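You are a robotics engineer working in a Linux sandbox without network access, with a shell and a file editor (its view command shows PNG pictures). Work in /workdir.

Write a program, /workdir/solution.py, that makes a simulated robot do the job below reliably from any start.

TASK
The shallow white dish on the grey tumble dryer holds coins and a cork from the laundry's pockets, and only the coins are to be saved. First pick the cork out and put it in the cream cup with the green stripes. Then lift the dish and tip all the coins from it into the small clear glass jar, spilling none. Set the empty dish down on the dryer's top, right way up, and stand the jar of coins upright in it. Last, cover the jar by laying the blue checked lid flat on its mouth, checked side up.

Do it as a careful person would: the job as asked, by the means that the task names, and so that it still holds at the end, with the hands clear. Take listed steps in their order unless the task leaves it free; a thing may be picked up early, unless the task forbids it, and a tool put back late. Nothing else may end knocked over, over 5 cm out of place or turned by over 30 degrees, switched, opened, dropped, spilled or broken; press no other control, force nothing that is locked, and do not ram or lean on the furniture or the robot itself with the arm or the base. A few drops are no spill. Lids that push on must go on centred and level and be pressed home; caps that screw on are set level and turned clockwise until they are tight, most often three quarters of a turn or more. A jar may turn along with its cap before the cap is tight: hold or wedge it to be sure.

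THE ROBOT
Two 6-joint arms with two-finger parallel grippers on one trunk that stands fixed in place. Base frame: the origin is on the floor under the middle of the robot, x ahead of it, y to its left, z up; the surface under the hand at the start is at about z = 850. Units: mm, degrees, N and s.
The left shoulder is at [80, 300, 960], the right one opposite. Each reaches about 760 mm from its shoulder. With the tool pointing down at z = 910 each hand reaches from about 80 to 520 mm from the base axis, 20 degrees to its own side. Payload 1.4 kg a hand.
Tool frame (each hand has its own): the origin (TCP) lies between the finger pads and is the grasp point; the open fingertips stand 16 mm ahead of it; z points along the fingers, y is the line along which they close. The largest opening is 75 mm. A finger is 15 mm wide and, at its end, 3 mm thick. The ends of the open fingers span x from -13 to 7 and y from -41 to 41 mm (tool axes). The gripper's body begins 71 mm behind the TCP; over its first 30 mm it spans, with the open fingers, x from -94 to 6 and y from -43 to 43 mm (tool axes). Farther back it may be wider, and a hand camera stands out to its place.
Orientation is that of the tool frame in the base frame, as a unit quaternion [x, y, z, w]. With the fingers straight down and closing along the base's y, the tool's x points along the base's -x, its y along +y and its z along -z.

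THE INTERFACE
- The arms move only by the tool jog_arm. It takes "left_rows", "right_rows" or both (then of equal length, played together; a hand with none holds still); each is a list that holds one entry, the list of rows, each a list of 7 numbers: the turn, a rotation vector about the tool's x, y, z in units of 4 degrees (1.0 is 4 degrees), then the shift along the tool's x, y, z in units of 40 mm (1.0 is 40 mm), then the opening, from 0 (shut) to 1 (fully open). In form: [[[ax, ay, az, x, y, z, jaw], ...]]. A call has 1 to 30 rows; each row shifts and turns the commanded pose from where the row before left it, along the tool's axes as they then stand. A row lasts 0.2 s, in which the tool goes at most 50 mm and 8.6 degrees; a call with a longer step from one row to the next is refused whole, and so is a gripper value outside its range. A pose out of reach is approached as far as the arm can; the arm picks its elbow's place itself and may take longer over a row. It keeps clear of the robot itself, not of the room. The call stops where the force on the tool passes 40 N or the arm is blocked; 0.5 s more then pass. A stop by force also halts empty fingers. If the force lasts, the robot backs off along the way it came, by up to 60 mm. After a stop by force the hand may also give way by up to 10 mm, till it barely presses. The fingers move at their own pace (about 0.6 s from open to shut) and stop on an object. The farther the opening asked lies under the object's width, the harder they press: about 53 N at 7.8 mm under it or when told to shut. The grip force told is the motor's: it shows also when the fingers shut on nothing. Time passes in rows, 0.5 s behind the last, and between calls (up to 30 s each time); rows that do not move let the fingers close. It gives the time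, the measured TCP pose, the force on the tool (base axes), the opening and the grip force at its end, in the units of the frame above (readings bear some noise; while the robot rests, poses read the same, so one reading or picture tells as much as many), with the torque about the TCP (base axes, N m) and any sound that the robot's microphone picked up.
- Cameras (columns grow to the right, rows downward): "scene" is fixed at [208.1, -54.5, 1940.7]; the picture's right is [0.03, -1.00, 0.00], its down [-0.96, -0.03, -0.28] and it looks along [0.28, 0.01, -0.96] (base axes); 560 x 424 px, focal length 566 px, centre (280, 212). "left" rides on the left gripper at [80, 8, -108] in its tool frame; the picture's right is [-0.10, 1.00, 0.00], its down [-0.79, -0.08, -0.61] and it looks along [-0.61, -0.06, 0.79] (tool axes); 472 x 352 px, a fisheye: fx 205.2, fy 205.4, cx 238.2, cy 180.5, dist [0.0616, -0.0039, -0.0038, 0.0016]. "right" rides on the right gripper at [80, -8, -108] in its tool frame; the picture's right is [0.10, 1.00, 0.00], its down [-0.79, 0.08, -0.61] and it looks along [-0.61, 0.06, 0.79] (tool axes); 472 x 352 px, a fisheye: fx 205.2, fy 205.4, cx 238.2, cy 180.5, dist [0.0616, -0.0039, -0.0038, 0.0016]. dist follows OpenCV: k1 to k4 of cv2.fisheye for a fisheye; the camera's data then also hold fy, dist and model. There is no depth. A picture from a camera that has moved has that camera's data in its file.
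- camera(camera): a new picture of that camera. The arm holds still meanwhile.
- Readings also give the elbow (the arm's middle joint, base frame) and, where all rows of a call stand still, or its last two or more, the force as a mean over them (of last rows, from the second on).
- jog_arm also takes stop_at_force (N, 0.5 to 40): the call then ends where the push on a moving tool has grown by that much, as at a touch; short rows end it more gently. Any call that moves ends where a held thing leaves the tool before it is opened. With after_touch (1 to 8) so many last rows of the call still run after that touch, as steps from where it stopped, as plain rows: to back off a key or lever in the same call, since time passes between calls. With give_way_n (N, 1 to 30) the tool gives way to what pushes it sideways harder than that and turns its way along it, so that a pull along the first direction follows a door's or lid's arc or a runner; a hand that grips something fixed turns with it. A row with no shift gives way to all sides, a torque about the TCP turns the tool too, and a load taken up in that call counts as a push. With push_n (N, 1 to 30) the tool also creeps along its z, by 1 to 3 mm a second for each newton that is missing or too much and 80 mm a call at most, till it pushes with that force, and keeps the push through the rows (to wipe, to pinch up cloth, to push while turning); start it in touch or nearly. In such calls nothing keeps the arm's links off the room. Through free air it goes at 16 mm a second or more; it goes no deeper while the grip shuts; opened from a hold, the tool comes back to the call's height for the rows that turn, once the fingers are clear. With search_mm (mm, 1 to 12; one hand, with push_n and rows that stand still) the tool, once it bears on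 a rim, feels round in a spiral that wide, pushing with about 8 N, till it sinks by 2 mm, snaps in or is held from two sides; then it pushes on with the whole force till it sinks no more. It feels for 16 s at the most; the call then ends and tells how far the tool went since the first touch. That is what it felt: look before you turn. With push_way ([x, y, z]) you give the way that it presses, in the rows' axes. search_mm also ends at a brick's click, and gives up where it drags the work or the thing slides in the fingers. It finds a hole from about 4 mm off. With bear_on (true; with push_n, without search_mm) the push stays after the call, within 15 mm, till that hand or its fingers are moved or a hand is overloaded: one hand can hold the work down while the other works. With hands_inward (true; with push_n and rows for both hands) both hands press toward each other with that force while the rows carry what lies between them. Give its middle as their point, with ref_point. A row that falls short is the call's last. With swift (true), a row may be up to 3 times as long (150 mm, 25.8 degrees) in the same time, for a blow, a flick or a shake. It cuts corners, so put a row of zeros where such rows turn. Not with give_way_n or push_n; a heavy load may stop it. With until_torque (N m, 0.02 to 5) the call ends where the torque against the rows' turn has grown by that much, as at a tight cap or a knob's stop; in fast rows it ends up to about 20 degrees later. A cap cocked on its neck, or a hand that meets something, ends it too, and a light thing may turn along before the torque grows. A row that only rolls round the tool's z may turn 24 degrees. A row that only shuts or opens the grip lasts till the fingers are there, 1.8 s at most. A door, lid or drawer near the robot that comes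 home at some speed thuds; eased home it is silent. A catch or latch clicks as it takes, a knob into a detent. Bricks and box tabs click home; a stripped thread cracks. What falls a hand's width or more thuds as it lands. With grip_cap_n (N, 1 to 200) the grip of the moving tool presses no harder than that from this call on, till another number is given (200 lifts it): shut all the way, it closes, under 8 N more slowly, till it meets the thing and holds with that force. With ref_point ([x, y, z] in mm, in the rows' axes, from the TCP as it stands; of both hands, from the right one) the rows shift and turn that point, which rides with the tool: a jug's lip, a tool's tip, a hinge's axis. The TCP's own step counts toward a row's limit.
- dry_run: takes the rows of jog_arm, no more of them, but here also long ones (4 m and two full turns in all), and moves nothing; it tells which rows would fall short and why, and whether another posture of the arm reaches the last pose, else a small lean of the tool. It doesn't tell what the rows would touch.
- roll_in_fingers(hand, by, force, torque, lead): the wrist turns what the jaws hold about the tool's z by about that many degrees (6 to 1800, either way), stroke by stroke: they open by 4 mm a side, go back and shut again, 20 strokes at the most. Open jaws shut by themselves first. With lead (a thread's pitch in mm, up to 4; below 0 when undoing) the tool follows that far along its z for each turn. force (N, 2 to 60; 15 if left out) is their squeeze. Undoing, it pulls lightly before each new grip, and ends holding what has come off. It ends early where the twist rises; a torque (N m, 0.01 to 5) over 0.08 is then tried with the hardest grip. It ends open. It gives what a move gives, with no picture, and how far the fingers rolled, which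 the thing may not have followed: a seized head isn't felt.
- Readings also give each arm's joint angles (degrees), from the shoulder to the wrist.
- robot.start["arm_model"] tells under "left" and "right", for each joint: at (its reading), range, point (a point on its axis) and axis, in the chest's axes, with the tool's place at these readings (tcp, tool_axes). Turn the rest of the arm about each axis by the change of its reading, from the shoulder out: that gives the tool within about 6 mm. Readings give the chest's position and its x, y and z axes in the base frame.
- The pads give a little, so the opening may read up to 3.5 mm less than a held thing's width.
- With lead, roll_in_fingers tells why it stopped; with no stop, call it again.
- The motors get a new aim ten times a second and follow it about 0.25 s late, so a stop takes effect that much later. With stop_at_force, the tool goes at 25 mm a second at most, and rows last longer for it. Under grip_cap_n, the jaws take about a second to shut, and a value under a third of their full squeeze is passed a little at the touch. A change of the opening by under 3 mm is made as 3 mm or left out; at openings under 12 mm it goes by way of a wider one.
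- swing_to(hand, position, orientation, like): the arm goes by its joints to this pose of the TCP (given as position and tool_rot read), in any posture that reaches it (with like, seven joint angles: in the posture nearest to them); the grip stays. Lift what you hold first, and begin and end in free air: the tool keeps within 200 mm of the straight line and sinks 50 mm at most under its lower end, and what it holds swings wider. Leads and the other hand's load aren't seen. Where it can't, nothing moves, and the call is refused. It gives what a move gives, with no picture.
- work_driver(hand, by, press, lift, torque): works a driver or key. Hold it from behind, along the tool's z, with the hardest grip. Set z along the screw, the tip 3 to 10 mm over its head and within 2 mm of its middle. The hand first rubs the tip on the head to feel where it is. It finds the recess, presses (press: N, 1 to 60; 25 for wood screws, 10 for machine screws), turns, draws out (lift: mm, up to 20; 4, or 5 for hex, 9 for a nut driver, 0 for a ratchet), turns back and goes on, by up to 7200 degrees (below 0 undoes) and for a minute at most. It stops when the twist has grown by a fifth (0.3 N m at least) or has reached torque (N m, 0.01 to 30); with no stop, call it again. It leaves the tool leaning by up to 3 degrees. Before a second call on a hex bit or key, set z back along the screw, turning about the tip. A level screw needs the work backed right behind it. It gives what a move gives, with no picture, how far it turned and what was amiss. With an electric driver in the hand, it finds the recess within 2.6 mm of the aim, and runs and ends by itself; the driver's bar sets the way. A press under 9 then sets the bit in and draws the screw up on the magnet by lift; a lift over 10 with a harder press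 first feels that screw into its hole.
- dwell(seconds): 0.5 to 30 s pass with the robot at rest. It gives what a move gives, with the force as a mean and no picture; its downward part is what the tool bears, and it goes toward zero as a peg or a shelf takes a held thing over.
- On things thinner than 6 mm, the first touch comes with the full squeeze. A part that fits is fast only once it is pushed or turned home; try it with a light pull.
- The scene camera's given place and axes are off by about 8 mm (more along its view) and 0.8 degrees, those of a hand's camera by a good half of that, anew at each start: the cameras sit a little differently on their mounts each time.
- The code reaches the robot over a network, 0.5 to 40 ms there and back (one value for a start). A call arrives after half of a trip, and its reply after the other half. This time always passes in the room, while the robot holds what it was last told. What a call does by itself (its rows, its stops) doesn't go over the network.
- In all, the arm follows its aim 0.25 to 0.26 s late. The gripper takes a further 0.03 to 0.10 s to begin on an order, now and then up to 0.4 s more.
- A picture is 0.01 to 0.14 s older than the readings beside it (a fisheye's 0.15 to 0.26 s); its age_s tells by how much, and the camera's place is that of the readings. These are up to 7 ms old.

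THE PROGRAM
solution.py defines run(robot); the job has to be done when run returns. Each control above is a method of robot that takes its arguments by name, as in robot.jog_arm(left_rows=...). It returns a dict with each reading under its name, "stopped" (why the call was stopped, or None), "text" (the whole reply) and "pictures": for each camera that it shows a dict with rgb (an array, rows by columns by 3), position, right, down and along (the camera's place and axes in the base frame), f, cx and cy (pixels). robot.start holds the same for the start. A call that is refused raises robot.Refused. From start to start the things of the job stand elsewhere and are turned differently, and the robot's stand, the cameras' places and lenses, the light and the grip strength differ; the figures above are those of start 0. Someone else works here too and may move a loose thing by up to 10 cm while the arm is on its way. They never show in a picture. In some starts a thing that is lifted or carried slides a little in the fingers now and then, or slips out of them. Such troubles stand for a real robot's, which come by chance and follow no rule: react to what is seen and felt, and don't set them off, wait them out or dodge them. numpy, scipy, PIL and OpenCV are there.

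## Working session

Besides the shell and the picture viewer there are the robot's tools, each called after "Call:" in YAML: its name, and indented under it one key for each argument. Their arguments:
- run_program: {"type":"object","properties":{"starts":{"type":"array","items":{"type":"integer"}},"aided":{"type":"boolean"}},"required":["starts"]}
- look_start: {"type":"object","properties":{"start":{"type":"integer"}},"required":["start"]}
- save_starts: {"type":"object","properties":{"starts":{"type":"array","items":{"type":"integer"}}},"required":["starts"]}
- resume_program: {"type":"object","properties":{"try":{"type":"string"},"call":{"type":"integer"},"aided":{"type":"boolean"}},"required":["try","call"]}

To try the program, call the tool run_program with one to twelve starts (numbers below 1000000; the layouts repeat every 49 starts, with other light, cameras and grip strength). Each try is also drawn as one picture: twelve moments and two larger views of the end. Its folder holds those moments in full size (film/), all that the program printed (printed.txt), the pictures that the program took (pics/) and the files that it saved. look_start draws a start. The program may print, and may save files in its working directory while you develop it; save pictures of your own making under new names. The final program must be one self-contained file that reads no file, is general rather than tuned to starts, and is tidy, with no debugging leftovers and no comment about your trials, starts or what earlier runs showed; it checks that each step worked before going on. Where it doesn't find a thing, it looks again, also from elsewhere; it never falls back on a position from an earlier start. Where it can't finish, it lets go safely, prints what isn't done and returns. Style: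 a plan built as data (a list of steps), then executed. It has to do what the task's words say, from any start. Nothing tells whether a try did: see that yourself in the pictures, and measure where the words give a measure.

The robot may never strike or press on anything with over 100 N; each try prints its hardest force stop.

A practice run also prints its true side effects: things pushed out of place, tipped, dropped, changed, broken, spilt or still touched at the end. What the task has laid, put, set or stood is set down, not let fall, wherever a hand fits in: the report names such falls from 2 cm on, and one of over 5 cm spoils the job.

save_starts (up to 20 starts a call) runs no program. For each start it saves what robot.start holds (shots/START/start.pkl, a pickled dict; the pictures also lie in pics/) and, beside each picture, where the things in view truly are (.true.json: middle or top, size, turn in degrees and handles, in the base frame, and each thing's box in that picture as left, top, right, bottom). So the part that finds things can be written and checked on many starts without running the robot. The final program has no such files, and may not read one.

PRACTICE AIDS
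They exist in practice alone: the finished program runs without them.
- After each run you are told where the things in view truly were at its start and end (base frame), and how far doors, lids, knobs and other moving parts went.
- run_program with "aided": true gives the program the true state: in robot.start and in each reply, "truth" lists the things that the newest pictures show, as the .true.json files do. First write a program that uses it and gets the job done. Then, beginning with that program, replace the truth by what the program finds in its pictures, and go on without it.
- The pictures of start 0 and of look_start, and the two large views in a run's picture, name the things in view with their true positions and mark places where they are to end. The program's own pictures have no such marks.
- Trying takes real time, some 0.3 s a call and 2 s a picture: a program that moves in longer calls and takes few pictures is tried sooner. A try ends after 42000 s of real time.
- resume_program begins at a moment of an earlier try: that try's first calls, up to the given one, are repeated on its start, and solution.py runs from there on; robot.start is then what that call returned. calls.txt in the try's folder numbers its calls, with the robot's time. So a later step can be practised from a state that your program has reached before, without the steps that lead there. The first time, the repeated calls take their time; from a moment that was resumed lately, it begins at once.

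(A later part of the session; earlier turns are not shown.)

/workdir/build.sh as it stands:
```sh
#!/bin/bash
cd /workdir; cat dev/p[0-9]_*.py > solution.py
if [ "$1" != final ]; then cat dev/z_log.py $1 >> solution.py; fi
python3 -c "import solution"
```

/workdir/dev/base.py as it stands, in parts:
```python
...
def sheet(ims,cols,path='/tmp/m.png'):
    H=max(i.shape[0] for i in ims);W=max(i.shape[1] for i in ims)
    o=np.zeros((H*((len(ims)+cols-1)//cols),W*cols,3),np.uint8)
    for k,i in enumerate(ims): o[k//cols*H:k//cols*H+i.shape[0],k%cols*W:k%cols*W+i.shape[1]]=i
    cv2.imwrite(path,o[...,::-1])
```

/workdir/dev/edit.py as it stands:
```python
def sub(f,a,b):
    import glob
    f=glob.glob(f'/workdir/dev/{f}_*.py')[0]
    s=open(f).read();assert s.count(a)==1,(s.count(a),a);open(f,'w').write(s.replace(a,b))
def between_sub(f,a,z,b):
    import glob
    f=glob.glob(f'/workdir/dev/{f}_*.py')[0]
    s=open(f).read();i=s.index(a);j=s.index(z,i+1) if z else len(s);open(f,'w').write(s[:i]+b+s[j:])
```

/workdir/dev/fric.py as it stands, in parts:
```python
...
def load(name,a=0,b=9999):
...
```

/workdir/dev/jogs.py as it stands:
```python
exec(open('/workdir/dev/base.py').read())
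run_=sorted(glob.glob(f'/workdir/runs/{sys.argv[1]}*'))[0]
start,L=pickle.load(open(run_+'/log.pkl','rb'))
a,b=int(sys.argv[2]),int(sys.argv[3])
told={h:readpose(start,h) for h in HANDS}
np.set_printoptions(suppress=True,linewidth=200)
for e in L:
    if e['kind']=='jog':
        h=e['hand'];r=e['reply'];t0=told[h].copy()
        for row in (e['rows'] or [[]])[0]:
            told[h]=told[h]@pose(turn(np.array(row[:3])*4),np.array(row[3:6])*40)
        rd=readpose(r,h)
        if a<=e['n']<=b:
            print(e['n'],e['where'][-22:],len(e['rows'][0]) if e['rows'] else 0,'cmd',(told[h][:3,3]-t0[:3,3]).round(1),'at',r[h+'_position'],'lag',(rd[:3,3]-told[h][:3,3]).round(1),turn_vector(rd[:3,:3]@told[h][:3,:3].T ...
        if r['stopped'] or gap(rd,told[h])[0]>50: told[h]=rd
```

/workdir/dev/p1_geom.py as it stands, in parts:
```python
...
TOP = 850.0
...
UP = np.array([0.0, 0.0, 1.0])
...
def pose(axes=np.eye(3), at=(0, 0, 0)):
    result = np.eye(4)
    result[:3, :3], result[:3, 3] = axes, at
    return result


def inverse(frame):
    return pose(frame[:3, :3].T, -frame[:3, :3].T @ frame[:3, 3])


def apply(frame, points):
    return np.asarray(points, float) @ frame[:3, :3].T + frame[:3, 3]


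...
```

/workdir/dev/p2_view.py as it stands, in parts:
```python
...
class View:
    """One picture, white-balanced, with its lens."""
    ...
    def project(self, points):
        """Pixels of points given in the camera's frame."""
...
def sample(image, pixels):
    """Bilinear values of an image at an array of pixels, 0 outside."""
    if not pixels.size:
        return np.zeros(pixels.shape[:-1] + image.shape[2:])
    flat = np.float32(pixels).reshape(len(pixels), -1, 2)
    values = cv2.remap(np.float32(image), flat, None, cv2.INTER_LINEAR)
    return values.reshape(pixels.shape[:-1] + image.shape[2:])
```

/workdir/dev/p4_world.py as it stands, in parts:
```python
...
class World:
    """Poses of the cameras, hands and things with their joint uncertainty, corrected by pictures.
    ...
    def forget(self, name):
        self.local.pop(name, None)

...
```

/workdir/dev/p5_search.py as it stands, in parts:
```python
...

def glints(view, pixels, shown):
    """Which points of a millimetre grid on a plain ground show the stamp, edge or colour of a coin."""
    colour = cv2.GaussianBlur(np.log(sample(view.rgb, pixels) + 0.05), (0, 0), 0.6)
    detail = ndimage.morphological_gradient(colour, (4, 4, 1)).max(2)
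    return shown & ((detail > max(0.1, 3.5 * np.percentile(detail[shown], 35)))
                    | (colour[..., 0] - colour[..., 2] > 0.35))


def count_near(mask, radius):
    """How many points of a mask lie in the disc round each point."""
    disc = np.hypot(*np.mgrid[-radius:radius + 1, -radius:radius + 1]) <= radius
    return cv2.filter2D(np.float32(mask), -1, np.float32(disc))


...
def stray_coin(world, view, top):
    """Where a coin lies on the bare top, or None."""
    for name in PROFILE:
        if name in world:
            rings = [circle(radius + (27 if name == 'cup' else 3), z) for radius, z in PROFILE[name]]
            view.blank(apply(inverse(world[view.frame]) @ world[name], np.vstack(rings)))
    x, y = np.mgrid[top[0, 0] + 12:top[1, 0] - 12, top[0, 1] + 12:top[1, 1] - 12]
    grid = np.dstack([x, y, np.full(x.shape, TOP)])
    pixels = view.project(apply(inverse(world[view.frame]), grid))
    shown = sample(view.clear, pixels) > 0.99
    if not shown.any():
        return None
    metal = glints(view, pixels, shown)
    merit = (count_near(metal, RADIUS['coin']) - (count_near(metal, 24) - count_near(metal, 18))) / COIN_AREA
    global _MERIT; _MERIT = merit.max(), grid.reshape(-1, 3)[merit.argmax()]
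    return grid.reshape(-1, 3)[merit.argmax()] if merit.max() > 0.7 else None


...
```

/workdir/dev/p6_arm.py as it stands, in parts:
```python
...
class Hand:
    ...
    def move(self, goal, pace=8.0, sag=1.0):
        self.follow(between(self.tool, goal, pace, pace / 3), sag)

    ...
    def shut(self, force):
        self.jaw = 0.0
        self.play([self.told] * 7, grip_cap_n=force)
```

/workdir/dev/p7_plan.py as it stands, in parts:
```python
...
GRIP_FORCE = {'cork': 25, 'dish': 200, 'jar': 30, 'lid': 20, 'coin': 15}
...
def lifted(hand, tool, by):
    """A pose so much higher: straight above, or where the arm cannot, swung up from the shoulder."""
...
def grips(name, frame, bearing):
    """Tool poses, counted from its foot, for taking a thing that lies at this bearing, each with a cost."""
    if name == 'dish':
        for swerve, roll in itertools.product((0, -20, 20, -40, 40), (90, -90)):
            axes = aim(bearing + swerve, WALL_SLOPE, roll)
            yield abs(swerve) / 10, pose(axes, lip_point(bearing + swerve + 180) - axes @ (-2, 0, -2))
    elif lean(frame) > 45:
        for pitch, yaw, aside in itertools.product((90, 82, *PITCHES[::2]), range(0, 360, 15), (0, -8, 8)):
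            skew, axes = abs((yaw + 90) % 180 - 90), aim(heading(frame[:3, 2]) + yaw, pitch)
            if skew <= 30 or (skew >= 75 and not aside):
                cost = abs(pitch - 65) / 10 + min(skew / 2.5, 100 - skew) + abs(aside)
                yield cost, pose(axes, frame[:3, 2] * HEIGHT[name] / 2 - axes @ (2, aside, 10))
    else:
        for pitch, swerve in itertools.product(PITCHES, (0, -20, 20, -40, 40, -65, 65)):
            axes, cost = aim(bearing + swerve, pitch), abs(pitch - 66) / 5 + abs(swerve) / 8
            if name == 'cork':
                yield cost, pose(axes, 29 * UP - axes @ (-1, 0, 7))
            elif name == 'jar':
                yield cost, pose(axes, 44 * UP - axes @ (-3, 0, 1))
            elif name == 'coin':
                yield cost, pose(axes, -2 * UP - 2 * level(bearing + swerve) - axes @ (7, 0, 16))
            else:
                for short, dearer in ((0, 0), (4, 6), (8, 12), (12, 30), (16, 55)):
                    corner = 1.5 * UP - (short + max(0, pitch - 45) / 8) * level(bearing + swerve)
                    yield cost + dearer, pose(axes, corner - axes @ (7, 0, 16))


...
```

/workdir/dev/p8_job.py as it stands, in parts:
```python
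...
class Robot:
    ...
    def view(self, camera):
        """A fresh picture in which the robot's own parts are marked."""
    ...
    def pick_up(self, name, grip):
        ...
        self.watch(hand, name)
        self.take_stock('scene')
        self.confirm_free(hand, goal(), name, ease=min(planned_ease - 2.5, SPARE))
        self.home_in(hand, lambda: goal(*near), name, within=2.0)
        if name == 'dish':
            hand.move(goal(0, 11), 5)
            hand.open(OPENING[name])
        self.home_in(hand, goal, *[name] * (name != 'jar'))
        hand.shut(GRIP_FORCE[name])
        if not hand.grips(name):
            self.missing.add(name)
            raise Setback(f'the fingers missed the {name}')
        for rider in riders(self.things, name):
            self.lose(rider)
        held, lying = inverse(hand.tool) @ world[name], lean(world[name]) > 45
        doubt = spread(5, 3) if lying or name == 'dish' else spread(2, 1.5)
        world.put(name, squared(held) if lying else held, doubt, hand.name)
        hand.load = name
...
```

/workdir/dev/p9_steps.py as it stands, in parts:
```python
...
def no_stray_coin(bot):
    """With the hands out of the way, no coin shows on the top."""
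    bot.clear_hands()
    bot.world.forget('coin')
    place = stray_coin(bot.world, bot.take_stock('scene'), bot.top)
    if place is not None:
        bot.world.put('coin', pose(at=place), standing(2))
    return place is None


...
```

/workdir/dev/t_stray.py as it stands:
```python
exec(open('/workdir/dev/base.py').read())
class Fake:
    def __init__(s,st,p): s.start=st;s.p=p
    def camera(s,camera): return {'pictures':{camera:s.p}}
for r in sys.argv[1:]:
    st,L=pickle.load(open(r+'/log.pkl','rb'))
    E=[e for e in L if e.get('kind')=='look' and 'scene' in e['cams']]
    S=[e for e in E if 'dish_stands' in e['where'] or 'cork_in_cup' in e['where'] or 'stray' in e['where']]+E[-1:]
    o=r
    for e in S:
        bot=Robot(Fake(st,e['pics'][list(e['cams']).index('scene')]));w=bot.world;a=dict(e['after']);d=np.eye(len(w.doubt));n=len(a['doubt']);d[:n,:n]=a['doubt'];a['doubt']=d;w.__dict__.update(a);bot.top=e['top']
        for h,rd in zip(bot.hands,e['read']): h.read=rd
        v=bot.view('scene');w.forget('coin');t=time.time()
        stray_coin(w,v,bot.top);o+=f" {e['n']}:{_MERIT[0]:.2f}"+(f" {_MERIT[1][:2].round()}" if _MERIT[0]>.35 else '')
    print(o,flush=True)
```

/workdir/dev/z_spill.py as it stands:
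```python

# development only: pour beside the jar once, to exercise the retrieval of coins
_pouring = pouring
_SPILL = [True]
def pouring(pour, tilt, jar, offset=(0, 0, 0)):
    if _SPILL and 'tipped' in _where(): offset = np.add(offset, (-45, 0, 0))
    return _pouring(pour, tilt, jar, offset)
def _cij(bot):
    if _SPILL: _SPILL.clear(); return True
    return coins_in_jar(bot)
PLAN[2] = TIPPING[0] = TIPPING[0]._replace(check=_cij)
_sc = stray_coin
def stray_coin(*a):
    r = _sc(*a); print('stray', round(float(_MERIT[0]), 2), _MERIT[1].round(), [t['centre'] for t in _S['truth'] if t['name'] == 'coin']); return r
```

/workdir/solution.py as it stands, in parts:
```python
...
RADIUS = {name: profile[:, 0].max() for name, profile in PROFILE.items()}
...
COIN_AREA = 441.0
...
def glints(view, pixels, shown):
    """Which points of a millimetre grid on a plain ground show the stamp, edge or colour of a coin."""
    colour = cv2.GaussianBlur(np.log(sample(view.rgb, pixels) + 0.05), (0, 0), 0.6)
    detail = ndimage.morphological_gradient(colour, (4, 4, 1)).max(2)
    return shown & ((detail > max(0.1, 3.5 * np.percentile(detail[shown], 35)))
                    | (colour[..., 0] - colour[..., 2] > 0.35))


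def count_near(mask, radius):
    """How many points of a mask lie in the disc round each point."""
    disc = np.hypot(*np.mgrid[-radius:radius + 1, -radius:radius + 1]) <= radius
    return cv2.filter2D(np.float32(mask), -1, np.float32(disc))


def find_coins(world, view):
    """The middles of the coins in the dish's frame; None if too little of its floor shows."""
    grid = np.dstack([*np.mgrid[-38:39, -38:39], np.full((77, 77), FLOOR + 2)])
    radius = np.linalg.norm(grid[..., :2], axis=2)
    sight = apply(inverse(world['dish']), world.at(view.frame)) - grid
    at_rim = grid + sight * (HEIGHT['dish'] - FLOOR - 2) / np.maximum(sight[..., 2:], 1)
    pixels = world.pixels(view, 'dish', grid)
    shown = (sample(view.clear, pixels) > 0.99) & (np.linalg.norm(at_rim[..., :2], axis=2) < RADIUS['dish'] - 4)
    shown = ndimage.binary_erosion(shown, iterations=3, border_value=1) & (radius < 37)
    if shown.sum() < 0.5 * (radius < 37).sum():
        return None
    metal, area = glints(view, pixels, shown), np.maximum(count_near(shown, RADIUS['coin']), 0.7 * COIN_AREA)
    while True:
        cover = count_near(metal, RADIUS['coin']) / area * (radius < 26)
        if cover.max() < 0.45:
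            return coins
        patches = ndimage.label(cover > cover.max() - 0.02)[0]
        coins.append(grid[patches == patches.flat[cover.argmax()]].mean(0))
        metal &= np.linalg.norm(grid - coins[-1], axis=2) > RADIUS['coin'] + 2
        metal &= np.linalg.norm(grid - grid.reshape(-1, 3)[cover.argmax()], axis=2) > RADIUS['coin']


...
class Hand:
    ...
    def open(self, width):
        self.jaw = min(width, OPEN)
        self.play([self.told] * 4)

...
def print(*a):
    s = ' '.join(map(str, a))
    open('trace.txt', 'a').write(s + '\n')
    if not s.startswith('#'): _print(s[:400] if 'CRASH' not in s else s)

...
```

```bash
cd /workdir && cat > dev/lint.py <<'EOF'
import dis,builtins,sys,ast,types,re
sys.path.insert(0,'/workdir');import solution
src=open('/workdir/solution.py').read()
def walk(c):
    for i in dis.get_instructions(c):
        if i.opname=='LOAD_GLOBAL' and not hasattr(solution,i.argval) and not hasattr(builtins,i.argval) and i.argval[0]!='_': print('UNDEFINED',i.argval,'in',c.co_name)
    for k in c.co_consts:
        if isinstance(k,types.CodeType): walk(k)
walk(compile(src,'s','exec'))
main=src.split('# ---- development')[0]
for n in ast.walk(ast.parse(main)):
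    names=[n.name] if isinstance(n,(ast.FunctionDef,ast.ClassDef)) else [t.id for t in n.targets if isinstance(t,ast.Name)] if isinstance(n,ast.Assign) else []
    for x in names:
        if x!='run' and x[:2]!='__' and len(re.findall(r'\b'+x+r'\b',main))<2: print('UNUSED',x)
for i,l in enumerate(main.split('\n')):
    if len(l)>120: print('LONG',i+1,l[:60])
EOF
sed -i 's/^python3 -c.*/python3 dev\/lint.py/' build.sh; ./build.sh; python3 - <<'EOF'
exec(open('dev/edit.py').read())
sub('p5','''    metal, area = glints(view, pixels, shown), np.maximum(count_near(shown, RADIUS['coin']), 0.7 * COIN_AREA)
''','''    metal, coins = glints(view, pixels, shown), []
    area = np.maximum(count_near(shown, RADIUS['coin']), 0.7 * COIN_AREA)
''')
EOF
echo --; ./build.sh dev/z_spill.py
```

```text
UNDEFINED coins in find_coins
UNDEFINED coins in find_coins
UNDEFINED coins in find_coins
--
```

Call:
run_program:
  starts: [74,77,101]
  aided: true

```text
start 74: the program ran to its end; ended at 497 s after 349 calls; force stops 0; side effects: none; picture: runs/031_start74/film.png
truly, at the start (base frame, mm): cork middle [643.0, -202.0, 878.0], turned -90.0 degrees; rinsed cider cup middle [765.0, 64.0, 879.0], turned 30.0 degrees; trinket dish middle [631.0, -220.0, 862.0], turned -90.0 degrees; yoghurt jar middle [448.0, -46.0, 884.0], turned -101.0 degrees; coin middle [625.0, -234.0, 863.0], turned -170.0 degrees; coin middle [647.0, -236.0, 861.0], turned -51.0 degrees; tumble dryer top top [635.0, -50.0, 850.0], turned -90.0 degrees; spare jam lid middle [581.0, 105.0, 855.0], turned -113.0 degrees; tumble dryer start button middle [344.0, -305.0, 760.0], slid to -0.0 (shut 0.0, open 2.0); washing machine start button middle [354.0, 345.0, 760.0], slid to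 -0.0 (shut 0.0, open 2.0); tumble dryer power button middle [344.0, -200.0, 760.0], slid to -0.0 (shut 0.0, open 2.0); tumble dryer water tank middle [418.0, 138.0, 768.0], slid to 0.0 (shut 0.0, open 200.0); washing machine power button middle [354.0, 450.0, 760.0], slid to -0.0 (shut 0.0, open 2.0); tumble dryer program dial middle [336.0, -45.0, 776.0], turned to 0.0 degrees (shut 0.0, open 315.0); washing machine program dial middle [346.0, 605.0, 776.0], turned to 0.0 degrees (shut 0.0, open 315.0); guest towel middle [620.0, 600.0, 861.0], its own corners [[404.0, 726.0, 853.0], [405.0, 718.0, 859.0], [402.0, 713.0, 864.0], [420.0, 720.0, 870.0]], 26% lying open
truly, at the end (base frame, mm): cork middle [763.0, 67.0, 876.0], turned -75.0 degrees; rinsed cider cup middle [765.0, 62.0, 879.0], turned 27.0 degrees; trinket dish middle [453.0, 143.0, 862.0], turned -30.0 degrees; yoghurt jar middle [449.0, -47.0, 884.0], turned -101.0 degrees; coin middle [360.0, 17.0, 851.0], turned 118.0 degrees; coin middle [436.0, 0.0, 851.0], turned 57.0 degrees; coin middle [448.0, 22.0, 851.0], turned -97.0 degrees; tumble dryer top top [635.0, -50.0, 850.0], turned -90.0 degrees; spare jam lid middle [581.0, 105.0, 855.0], turned -113.0 degrees; washing machine program dial middle [346.0, 605.0, 776.0], turned to 0.0 degrees (shut 0.0, open 315.0); tumble dryer start button middle [344.0, -305.0, 760.0], slid to -0.0 (shut 0.0, open 2.0); guest towel middle [620.0, 600.0, 861.0], its own corners [[404.0, 726.0, 853.0], [405.0, 718.0, 859.0], [402.0, 713.0, 864.0], [420.0, 720.0, 870.0]], 26% lying open; washing machine soap drawer middle [437.0, 786.0, 770.0], slid to 0.0 (shut 0.0, open 200.0); tumble dryer power button middle [344.0, -200.0, 760.0], slid to -0.0 (shut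 0.0, open 2.0); tumble dryer water tank middle [418.0, 138.0, 768.0], slid to 0.0 (shut 0.0, open 200.0)
truly, parts that move: tumble dryer start button slides from 0 (shut) to 2 (open) mm: -0 at the start, -0 to -0 on the way, -0 at the end; washing machine start button slides from 0 (shut) to 2 (open) mm: -0 at the start, -0 to -0 on the way, -0 at the end; tumble dryer power button slides from 0 (shut) to 2 (open) mm: -0 at the start, -0 to -0 on the way, -0 at the end; tumble dryer water tank slides from 0 (shut) to 200 (open) mm: 0 at the start, 0 to 0 on the way, 0 at the end; washing machine power button slides from 0 (shut) to 2 (open) mm: -0 at the start, -0 to -0 on the way, -0 at the end; tumble dryer program dial turns from 0 (shut) to 315 (open) degrees: 0 at the start, 0 to 0 on the way, 0 at the end; washing machine program dial turns from 0 (shut) to 315 (open) degrees: 0 at the start, 0 to 0 on the way, 0 at the end; washing machine soap drawer slides from 0 (shut) to 200 (open) mm: 0 at the start, 0 to 0 on the way, 0 at the end
stray 0.75 [435.  14. 850.] [[360.0, 17.0, 851.0], [436.0, 0.0, 851.0], [442.0, 27.0, 851.0]]
A coin has been spilt.
  !! setback #203 succeeds>save_stray_coin>stack>take>pick_up: ('the fingers missed the coin',)
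Setback: the fingers missed the coin.
stray 0.84 [442.  13. 850.] [[360.0, 17.0, 851.0], [436.0, 0.0, 851.0], [448.0, 22.0, 851.0]]
A coin has been spilt.
  !! setback #237 succeeds>save_stray_coin>stack>survey: ('the coin was not found',)
Setback: the coin was not found.
stray 0.87 [442.  13. 850.] [[360.0, 17.0, 851.0], [436.0, 0.0, 851.0], [448.0, 22.0, 851.0]]
A coin has been spilt.
  !! setback #265 succeeds>save_stray_coin>stack>survey: ('the coin was not found',)
Setback: the coin was not found.
stray 0.84 [442.  14. 850.] [[360.0, 17.0, 851.0], [436.0, 0.0, 851.0], [448.0, 22.0, 851.0]]
A coin has been spilt.
  !! setback #293 succeeds>save_stray_coin>stack>survey: ('the coin was not found',)
Setback: the coin was not found.
stray 0.87 [442.  14. 850.] [[360.0, 17.0, 851.0], [436.0, 0.0, 851.0], [448.0, 22.0, 851.0]]
A coin has been spilt.
  !! setback #321 succeeds>save_stray_coin>stack>survey: ('the coin was not found',)
Setback: the coin was not found.
stray 0.87 [442.  14. 850.] [[360.0, 17.0, 851.0], [436.0, 0.0, 851.0], [448.0, 22.0, 851.0]]
A coin has been spilt.
  !! setback #349 succeeds>save_stray_coin>stack>survey: ('the coin was not found',)
Setback: the coin was not found.
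Not done: leave no coin on the top; stand the jar in the dish; lay the lid on the jar.

start 77: the program ran to its end; ended at 297 s after 257 calls; force stops 0; side effects: none; picture: runs/031_start77/film.png
truly, at the start (base frame, mm): cork middle [677.0, -202.0, 878.0], turned -90.0 degrees; rinsed cider cup middle [759.0, -83.0, 879.0], turned 73.0 degrees; trinket dish middle [665.0, -220.0, 862.0], turned -90.0 degrees; yoghurt jar middle [492.0, -44.0, 884.0], turned -72.0 degrees; coin middle [659.0, -234.0, 863.0], turned -170.0 degrees; coin middle [681.0, -236.0, 861.0], turned -51.0 degrees; tumble dryer top top [585.0, -50.0, 850.0], turned -90.0 degrees; spare jam lid middle [692.0, 84.0, 855.0], turned 127.0 degrees; washing machine start button middle [304.0, 345.0, 760.0], slid to -0.0 (shut 0.0, open 2.0); tumble dryer water tank middle [368.0, 138.0, 768.0], slid to 0.0 (shut 0.0, open 200.0); washing machine power button middle [304.0, 450.0, 760.0], slid to -0.0 (shut 0.0, open 2.0); tumble dryer program dial middle [286.0, -45.0, 776.0], turned to 0.0 degrees (shut 0.0, open 315.0); washing machine program dial middle [296.0, 605.0, 776.0], turned to 0.0 degrees (shut 0.0, open 315.0); guest towel middle [570.0, 600.0, 861.0], its own corners [[354.0, 726.0, 853.0], [355.0, 718.0, 859.0], [352.0, 713.0, 864.0], [370.0, 720.0, 870.0]], 26% lying open
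truly, at the end (base frame, mm): cork middle [762.0, -92.0, 874.0], turned -83.0 degrees; rinsed cider cup middle [759.0, -83.0, 879.0], turned 73.0 degrees; trinket dish middle [395.0, 74.0, 862.0], turned -52.0 degrees; yoghurt jar middle [396.0, 76.0, 892.0], turned -54.0 degrees; coin middle [492.0, 18.0, 851.0], turned 69.0 degrees; coin middle [488.0, -2.0, 852.0], turned -164.0 degrees; coin middle [495.0, 37.0, 852.0], turned -156.0 degrees; tumble dryer top top [585.0, -50.0, 850.0], turned -90.0 degrees; spare jam lid middle [396.0, 74.0, 931.0], turned 111.0 degrees; tumble dryer start button middle [294.0, -305.0, 760.0], slid to -0.0 (shut 0.0, open 2.0); tumble dryer power button middle [294.0, -200.0, 760.0], slid to -0.0 (shut 0.0, open 2.0); tumble dryer water tank middle [368.0, 138.0, 768.0], slid to 0.0 (shut 0.0, open 200.0)
truly, parts that move: washing machine start button slides from 0 (shut) to 2 (open) mm: -0 at the start, -0 to -0 on the way, -0 at the end; tumble dryer water tank slides from 0 (shut) to 200 (open) mm: 0 at the start, 0 to 0 on the way, 0 at the end; washing machine power button slides from 0 (shut) to 2 (open) mm: -0 at the start, -0 to -0 on the way, -0 at the end; tumble dryer program dial turns from 0 (shut) to 315 (open) degrees: 0 at the start, 0 to 0 on the way, 0 at the end; washing machine program dial turns from 0 (shut) to 315 (open) degrees: 0 at the start, 0 to 0 on the way, 0 at the end; tumble dryer start button slides from 0 (shut) to 2 (open) mm: -0 at the start, -0 to -0 on the way, -0 at the end; tumble dryer power button slides from 0 (shut) to 2 (open) mm: -0 at the start, -0 to -0 on the way, -0 at the end; washing machine soap drawer slides from 0 (shut) to 200 (open) mm: 0 at the start, 0 to 0 on the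 way, 0 at the end
stray 0.5 [490.  43. 850.] [[492.0, 18.0, 851.0], [488.0, -2.0, 852.0], [495.0, 37.0, 852.0]]
stray 0.54 [490.  46. 850.] [[492.0, 18.0, 851.0], [488.0, -2.0, 852.0], [495.0, 37.0, 852.0]]
All steps are done.

start 101: the program ran to its end; ended at 470 s after 349 calls; force stops 0; side effects: none; picture: runs/031_start101/film.png
truly, at the start (base frame, mm): cork middle [604.0, -52.0, 878.0], turned -90.0 degrees; rinsed cider cup middle [774.0, 123.0, 879.0], turned 117.0 degrees; trinket dish middle [592.0, -70.0, 862.0], turned -90.0 degrees; yoghurt jar middle [412.0, 107.0, 884.0], turned -107.0 degrees; coin middle [586.0, -84.0, 863.0], turned -170.0 degrees; coin middle [608.0, -86.0, 861.0], turned -51.0 degrees; tumble dryer top top [585.0, 100.0, 850.0], turned -90.0 degrees; spare jam lid middle [610.0, 264.0, 855.0], turned -125.0 degrees; tumble dryer water tank middle [368.0, 288.0, 768.0], slid to 0.0 (shut 0.0, open 200.0); tumble dryer program dial middle [286.0, 105.0, 776.0], turned to 0.0 degrees (shut 0.0, open 315.0); washing machine start button middle [304.0, 495.0, 760.0], slid to -0.0 (shut 0.0, open 2.0)
truly, at the end (base frame, mm): 
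truly, parts that move: tumble dryer water tank slides from 0 (shut) to 200 (open) mm: 0 at the start, 0 to 0 on the way, 0 at the end; tumble dryer program dial turns from 0 (shut) to 315 (open) degrees: 0 at the start, 0 to 0 on the way, 0 at the end; washing machine start button slides from 0 (shut) to 2 (open) mm: -0 at the start, -0 to -0 on the way, -0 at the end; tumble dryer power button slides from 0 (shut) to 2 (open) mm: -0 at the start, -0 to -0 on the way, -0 at the end; washing machine power button slides from 0 (shut) to 2 (open) mm: -0 at the start, -0 to -0 on the way, -0 at the end; washing machine program dial turns from 0 (shut) to 315 (open) degrees: 0 at the start, 0 to 0 on the way, 0 at the end; tumble dryer start button slides from 0 (shut) to 2 (open) mm: -0 at the start, -0 to -0 on the way, -0 at the end
  !! #92 succeeds>tip_coins>travel ['right hand out of reach, approached as far as the arm can: row 1 (row 1: the arm would meet the other arm; short by 4.0 mm and 0.0 degrees)']
  !! setback #92 succeeds>tip_coins>travel: ('the right arm fell short',)
Setback: the right arm fell short.
stray 0.79 [374. 190. 850.] []
A coin has been spilt.
  !! setback #203 succeeds>save_stray_coin>stack>take>pick_up>home_in: ('the coin is not where it was',)
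Setback: the coin is not where it was.
stray 0.8 [372. 189. 850.] []
A coin has been spilt.
  !! setback #237 succeeds>save_stray_coin>stack>survey: ('the coin was not found',)
Setback: the coin was not found.
stray 0.82 [372. 189. 850.] []
A coin has been spilt.
  !! setback #265 succeeds>save_stray_coin>stack>survey: ('the coin was not found',)
Setback: the coin was not found.
stray 0.81 [371. 190. 850.] []
A coin has been spilt.
  !! setback #293 succeeds>save_stray_coin>stack>survey: ('the coin was not found',)
Setback: the coin was not found.
stray 0.8 [372. 189. 850.] []
A coin has been spilt.
  !! setback #321 succeeds>save_stray_coin>stack>survey: ('the coin was not found',)
Setback: the coin was not found.
stray 0.8 [371. 190. 850.] []
A coin has been spilt.
  !! setback #349 succeeds>save_stray_coin>stack>survey: ('the coin was not found',)
Setback: the coin was not found.
Not done: leave no coin on the top; stand the jar in the dish; lay the lid on the jar.
```

```bash
cd /workdir && cat > /tmp/s.py <<'EOF'
exec(open('/workdir/dev/base.py').read())
ims=[];ms=[]
for r,c in [('031_start74',(430,10)),('031_start77',(490,20)),('031_start101',(390,170))]:
    st,L=pickle.load(open(f'runs/{r}/log.pkl','rb'))
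    e=[e for e in L if e.get('kind')=='look' and 'scene' in e['cams'] and 'stray' in e['where']][0]
    p=e['pics'][list(e['cams']).index('scene')];w=World();w.__dict__.update(e['after']);v=View('scene',p)
    g=np.dstack([*np.mgrid[c[0]+100:c[0]-100:-1,c[1]+100:c[1]-100:-1]]);g=np.dstack([g,np.full(g.shape[:2],TOP)]);px=v.project(apply(inverse(w['scene']),g))
    ims.append(cv2.resize(np.uint8(np.clip(sample(np.asarray(p['rgb']),px),0,255)),None,fx=2,fy=2))
    ms.append(cv2.resize(np.uint8(np.dstack([glints(v,px,np.ones(g.shape[:2],bool))]*3))*255,None,fx=2,fy=2))
sheet(ims+ms,3)
EOF
python3 /tmp/s.py; cut -c1-200 runs/031_start101/trace.txt | sed 's/succeeds>//' | sed -n '1,3p;16,26p'; grep -B6 'missed the coin.,' runs/031_start74/trace.txt | cut -c1-200| sed 's/succeeds>save_stray_coin>stack>//'; python3 dev/jogs.py 031_start101 88 94 j
```

```text
#15 16.4s get_ready>survey>take_stock 
#16 16.4s move_cork>survey>take_stock s:dish1.00 s:cup0.98 s:lid1.00 s:cork1.00 s:jar0.97 cork[-14  15  -1] dish[-15  14  -1] jar[-16  13   0] lid[-18  15   0]
#19 26.6s move_cork>take>pick_up l:dish0.96 l:cork0.95 | dp [-9.9 11.2 -3.7] dr [-1.   1.1 -0.1] w 48.1 cork[-10  10  -1] dish[-10  10  -1] jar[-12   9   0] lid[-14  11   0]
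#70 81.2s tip_coins>take>pick_up r:dish1.00 r:cup0.56 | dp [-10.6   8.5  -0.7] dr [-1.1 -1.6 -2.7] w 38.0 dish[-10  11  -1] jar[-12   9   0] lid[-15  11   0]
#71 81.2s tip_coins>take>pick_up>take_stock s:dish1.00 s:cup0.99 s:lid1.00 s:jar0.62 dish[-10  11  -1] jar[-12   8   0] lid[-15  10   0]
#76 85.6s tip_coins>take>pick_up>home_in r:dish0.98 r:cup0.56 | dp [-11.6   9.3  -0.7] dr [-1.2 -1.9 -3. ] w 38.0 dish[-10  10   0] jar[-12   8   0] lid[-15  10   0]
#84 92.3s tip_coins>take>pick_up>home_in r:dish0.98 r:cup0.63 | dp [-11.8   9.7  -1. ] dr [-1.1 -1.9 -3. ] w 25.1 dish[-10  10   0] jar[-12   8   0] lid[-15  10   0]
#88 97.2s tip_coins>take>pick_up r:dish0.96 r:cup0.56 | dp [-11.8   9.6  -1.5] dr [-1.2 -1.8 -3.1] w 11.6 dish[-9 10  0]t5/5 jar[-12   8   0] lid[-15  10   0]
#90 97.2s tip_coins r:dish0.96 s:dish1.00 r:cup0.56 s:cup0.99 s:lid1.00 s:jar0.97 | dp [-12.   10.1  -1.7] dr [-1.2 -1.8 -3. ] w 11.6 dish[-9 10  0]t5/5 jar[-12   8   0] lid[-15  10   0]
  !! #92 tip_coins>travel ['right hand out of reach, approached as far as the arm can: row 1 (row 1: the arm would meet the other arm; short by 4.0 mm and 0.0 degrees)']
  !! setback #92 tip_coins>travel: ('the right arm fell short',)
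Setback: the right arm fell short.
#96 108.2s tip_coins>survey>take_stock s:dish1.00 s:cup0.99 s:lid1.00 s:jar0.98 dish[-12   6   6]t3/4 jar[-12   9   0] lid[-14  10   0]
#99 108.2s tip_coins r:dish0.74 s:dish1.00 r:cup0.64 s:cup0.99 s:lid1.00 r:jar0.76 s:jar0.98 | dp [-13.1   6.6  -6.8] dr [-2.3 -0.2 -2.4] w 11.6 dish[-13   8   2]t3/4 jar[-12   9   0] lid[-14
#189 232.3s survey>take_stock s:dish1.00 s:cup1.00 s:lid1.00 s:jar1.00 s:coin1.00 dish[ -9 -13  -1] jar[ -8 -11  -1] lid[ -8 -12   0]
#192 238.4s take>pick_up l:dish1.00 l:cup0.70 l:lid0.89 l:jar0.59 l:coin0.65 | dp [-8.8 -8.1 -3.8] dr [ 0.5  1.  -3.4] w 48.1 dish[ -8 -13  -1] jar[ -7 -11  -1] lid[ -7 
#193 238.4s take>pick_up>take_stock s:cup1.00 s:lid1.00 s:jar0.95 dish[ -8 -13  -1] jar[ -7 -11  -1] lid[ -8 -12   0]
#196 241.5s take>pick_up>home_in l:dish1.00 l:cup0.71 l:lid0.77 l:jar0.52 l:coin0.70 | dp [ -9.  -10.7  -3.9] dr [ 0.4  1.2 -3.5] w 48.1 dish[ -8 -14   0] jar[ -7 -11  -
#199 243.2s take>pick_up>home_in l:dish1.00 l:cup0.72 l:lid0.78 l:jar0.63 l:coin0.75 | dp [ -9.1 -11.2  -5.1] dr [ 0.4  1.3 -3.6] w 48.1 dish[ -8 -15   0] jar[ -7 -11  -
#202 245.6s take>pick_up>home_in l:dish1.00 l:cup0.50 l:lid0.72 l:jar0.58 l:coin0.67 | dp [ -8.1 -12.1  -4.6] dr [ 0.2  1.3 -3.7] w 48.1 dish[ -8 -15   0] jar[ -7 -11  -
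  !! setback #203 take>pick_up: ('the fingers missed the coin',)
91 ceeds>tip_coins>travel 30 cmd [-275.8  250.2   64.6] at [268.1, 176.4, 975.2] lag [-2.8 -0.2 -7.6] [-0.1  2.2  0.4] F [ 0.  4. -0.] w 11.6 [ 81.  60.  28.  75. 138. -14.]
92 ceeds>tip_coins>travel 4 cmd [-16.6   3.3 -29.5] at [256.1, 179.0, 970.7] lag [ 1.8 -0.9 17.4] [2.7 1.8 0.6] F [ 0. -2. -3.] w 11.6 [ 82.  60.  30.  74. 139. -12.]
93 succeeds>recover 5 cmd [0. 0. 0.] at [256.0, 179.1, 970.8] lag [ 1.7 -0.8 17.5] [2.7 1.8 0.6] F [ 1.  0. -1.] w 11.6 [ 82.  60.  30.  74. 139. -12.]
94 succeeds>recover>move 2 cmd [-1.7  0.7 17.6] at [255.7, 179.2, 989.0] lag [ 3.1 -1.5 18.1] [2.5 1.9 0.4] F [ 1. -1. -1.] w 11.6 [ 83.  60.  26.  77. 140. -12.]
```

View /tmp/m.png

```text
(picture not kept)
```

View /workdir/runs/031_start101/film.png

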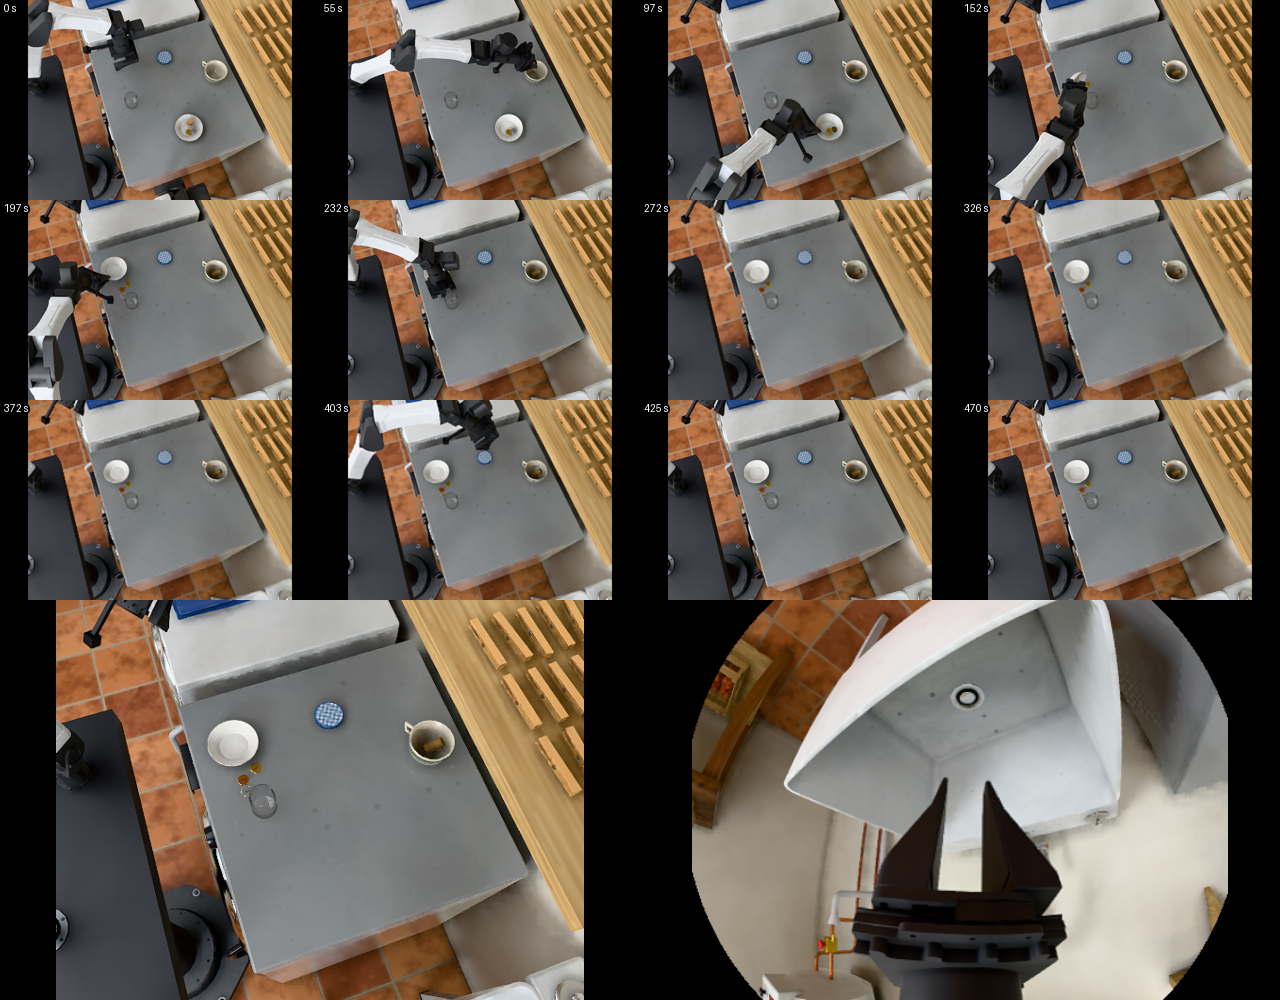

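```bash
cd /workdir && grep -n "def glints" -A8 dev/p5_search.py | head -12 && python3 dev/jogs.py 031_start74 197 203 && python3 - <<'EOF'
exec(open('dev/edit.py').read())
between_sub('p5','''def glints(''','''def count_near(''','''def glints(view, pixels, shown):
    """Which points of a millimetre grid on a plain ground show fine detail, and which brass or copper."""
    colour = cv2.GaussianBlur(np.log(sample(view.rgb, pixels) + 0.05), (0, 0), 0.6)
    detail = ndimage.morphological_gradient(colour, (4, 4, 1)).max(2)
    return (shown & (detail > max(0.1, 3.5 * np.percentile(detail[shown], 35))),
            shown & (colour[..., 0] - colour[..., 2] > 0.35))


''')
sub('p5',"metal, coins = glints(view, pixels, shown), []","metal, coins = np.logical_or(*glints(view, pixels, shown)), []")
between_sub('p5','''    metal = glints(view, pixels, shown)
    merit''','''    global _MERIT''','''    detail, warm = glints(view, pixels, shown)
    around = count_near(detail, 24) - count_near(detail, 18)
    merit = (count_near(detail | warm, RADIUS['coin']) + count_near(warm, RADIUS['coin']) - around) / COIN_AREA
''')
sub('p9','''    bot.world.forget('coin')
    place =''','''    bot.world.forget('coin')
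    bot.missing.discard('coin')
    place =''')
sub('p8','''        hand.shut(GRIP_FORCE[name])
''','''        if name == 'coin':
            hand.move(lifted(hand, hand.tool, -14), 3)
        hand.shut(GRIP_FORCE[name])
''')
sub('p7',"pose(axes, -2 * UP - 2 * level","pose(axes, -2 * level")
EOF
sed -i 's/(-45, 0, 0)/(-75, 0, 0)/' dev/z_spill.py
ls -d runs/016_start26 runs/02[1268]_* runs/031_* | xargs -P2 -n6 env OMP_NUM_THREADS=1 python3 dev/t_stray.py | sed 's/runs.//; s/_start/_/' | grep -E ':(0\.[5-9]|[12]\.)' | cut -c1-160; ./build.sh dev/z_spill.py
```

```text
99:def glints(view, pixels, shown):
100-    """Which points of a millimetre grid on a plain ground show the stamp, edge or colour of a coin."""
101-    colour = cv2.GaussianBlur(np.log(sample(view.rgb, pixels) + 0.05), (0, 0), 0.6)
102-    detail = ndimage.morphological_gradient(colour, (4, 4, 1)).max(2)
103-    return shown & ((detail > max(0.1, 3.5 * np.percentile(detail[shown], 35)))
104-                    | (colour[..., 0] - colour[..., 2] > 0.35))
105-
106-
107-def count_near(mask, radius):
197 up>home_in>settle>move 1 cmd [-0.3  2.7 11.2] at [439.6, 31.3, 889.4] lag [-1.7 -1.2 -7.2] [0.7 1.  0.1] F [ 5. -3. -0.] w 48.1
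198 me_in>settle>move>rest 1 cmd [0. 0. 0.] at [439.6, 31.3, 889.4] lag [-1.7 -1.2 -7.2] [0.7 1.  0.1] F [ 3. -3. -1.] w 48.1
200 up>home_in>settle>move 4 cmd [ -2.1   2.3 -30.5] at [439.3, 33.5, 871.7] lag [ 0.1 -1.3  5.6] [-0.1 -0.5  0.2] F [-1. -0.  2.] w 48.1
201 me_in>settle>move>rest 1 cmd [0. 0. 0.] at [439.3, 33.6, 871.7] lag [ 0.1 -1.2  5.6] [-0.1 -0.5  0.2] F [ 0. -1.  2.] w 48.1
203 tack>take>pick_up>shut 7 cmd [0. 0. 0.] at [439.5, 33.3, 871.4] lag [ 0.3 -1.5  5.3] [-0.2 -0.4 -0.1] F [-1.  0.  1.] w 0.0
016_26 39:0.18 155:2.00 [ 723. -154.] 217:2.00 [ 722. -154.]
028_59 52:0.33 291:1.15 [ 590. -258.]
026_68 56:0.51 [ 534. -194.] 179:0.39 [493. 190.] 284:0.32
028_57 46:1.76 [ 649. -117.] 141:0.09 252:0.41 [ 387. -112.] 365:0.09
031_101 65:0.36 [638. -99.] 187:1.76 [375. 190.] 191:1.74 [375. 191.] 192:1.74 [375. 190.] 196:1.72 [374. 189.] 203:0.52 [477. 339.] 210:1.74 [374. 190.] 211:1.
031_74 60:0.30 184:1.55 [434.  16.] 188:1.70 [434.  15.] 189:1.71 [434.  15.] 193:0.38 [509. 104.] 210:1.77 [441.  11.] 211:1.80 [441.  11.] 212:1.77 [441.  11.
031_77 59:0.21 181:1.53 [489.  45.] 184:1.49 [489.  44.] 185:1.52 [489.  45.] 257:1.52 [489.  44.]
```

```bash
cd /workdir && tail -4 solution.py | cut -c1-80 && grep '^#291' runs/028_start59/trace.txt | cut -c1-120 && python3 dev/pics.py 028_start59 scene 1 1 - 291
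```

```text
PLAN[2] = TIPPING[0] = TIPPING[0]._replace(check=_cij)
_sc = stray_coin
def stray_coin(*a):
    r = _sc(*a); print('stray', round(float(_MERIT[0]), 2), _MERIT[1].round(), [
#291 353.6s move_cork>take>survey>take_stock s:dish1.00 s:cup1.00 s:lid0.98 s:jar1.00 dish[ 8 -9 -1] jar[ 8 -9 -1] lid[ 
```

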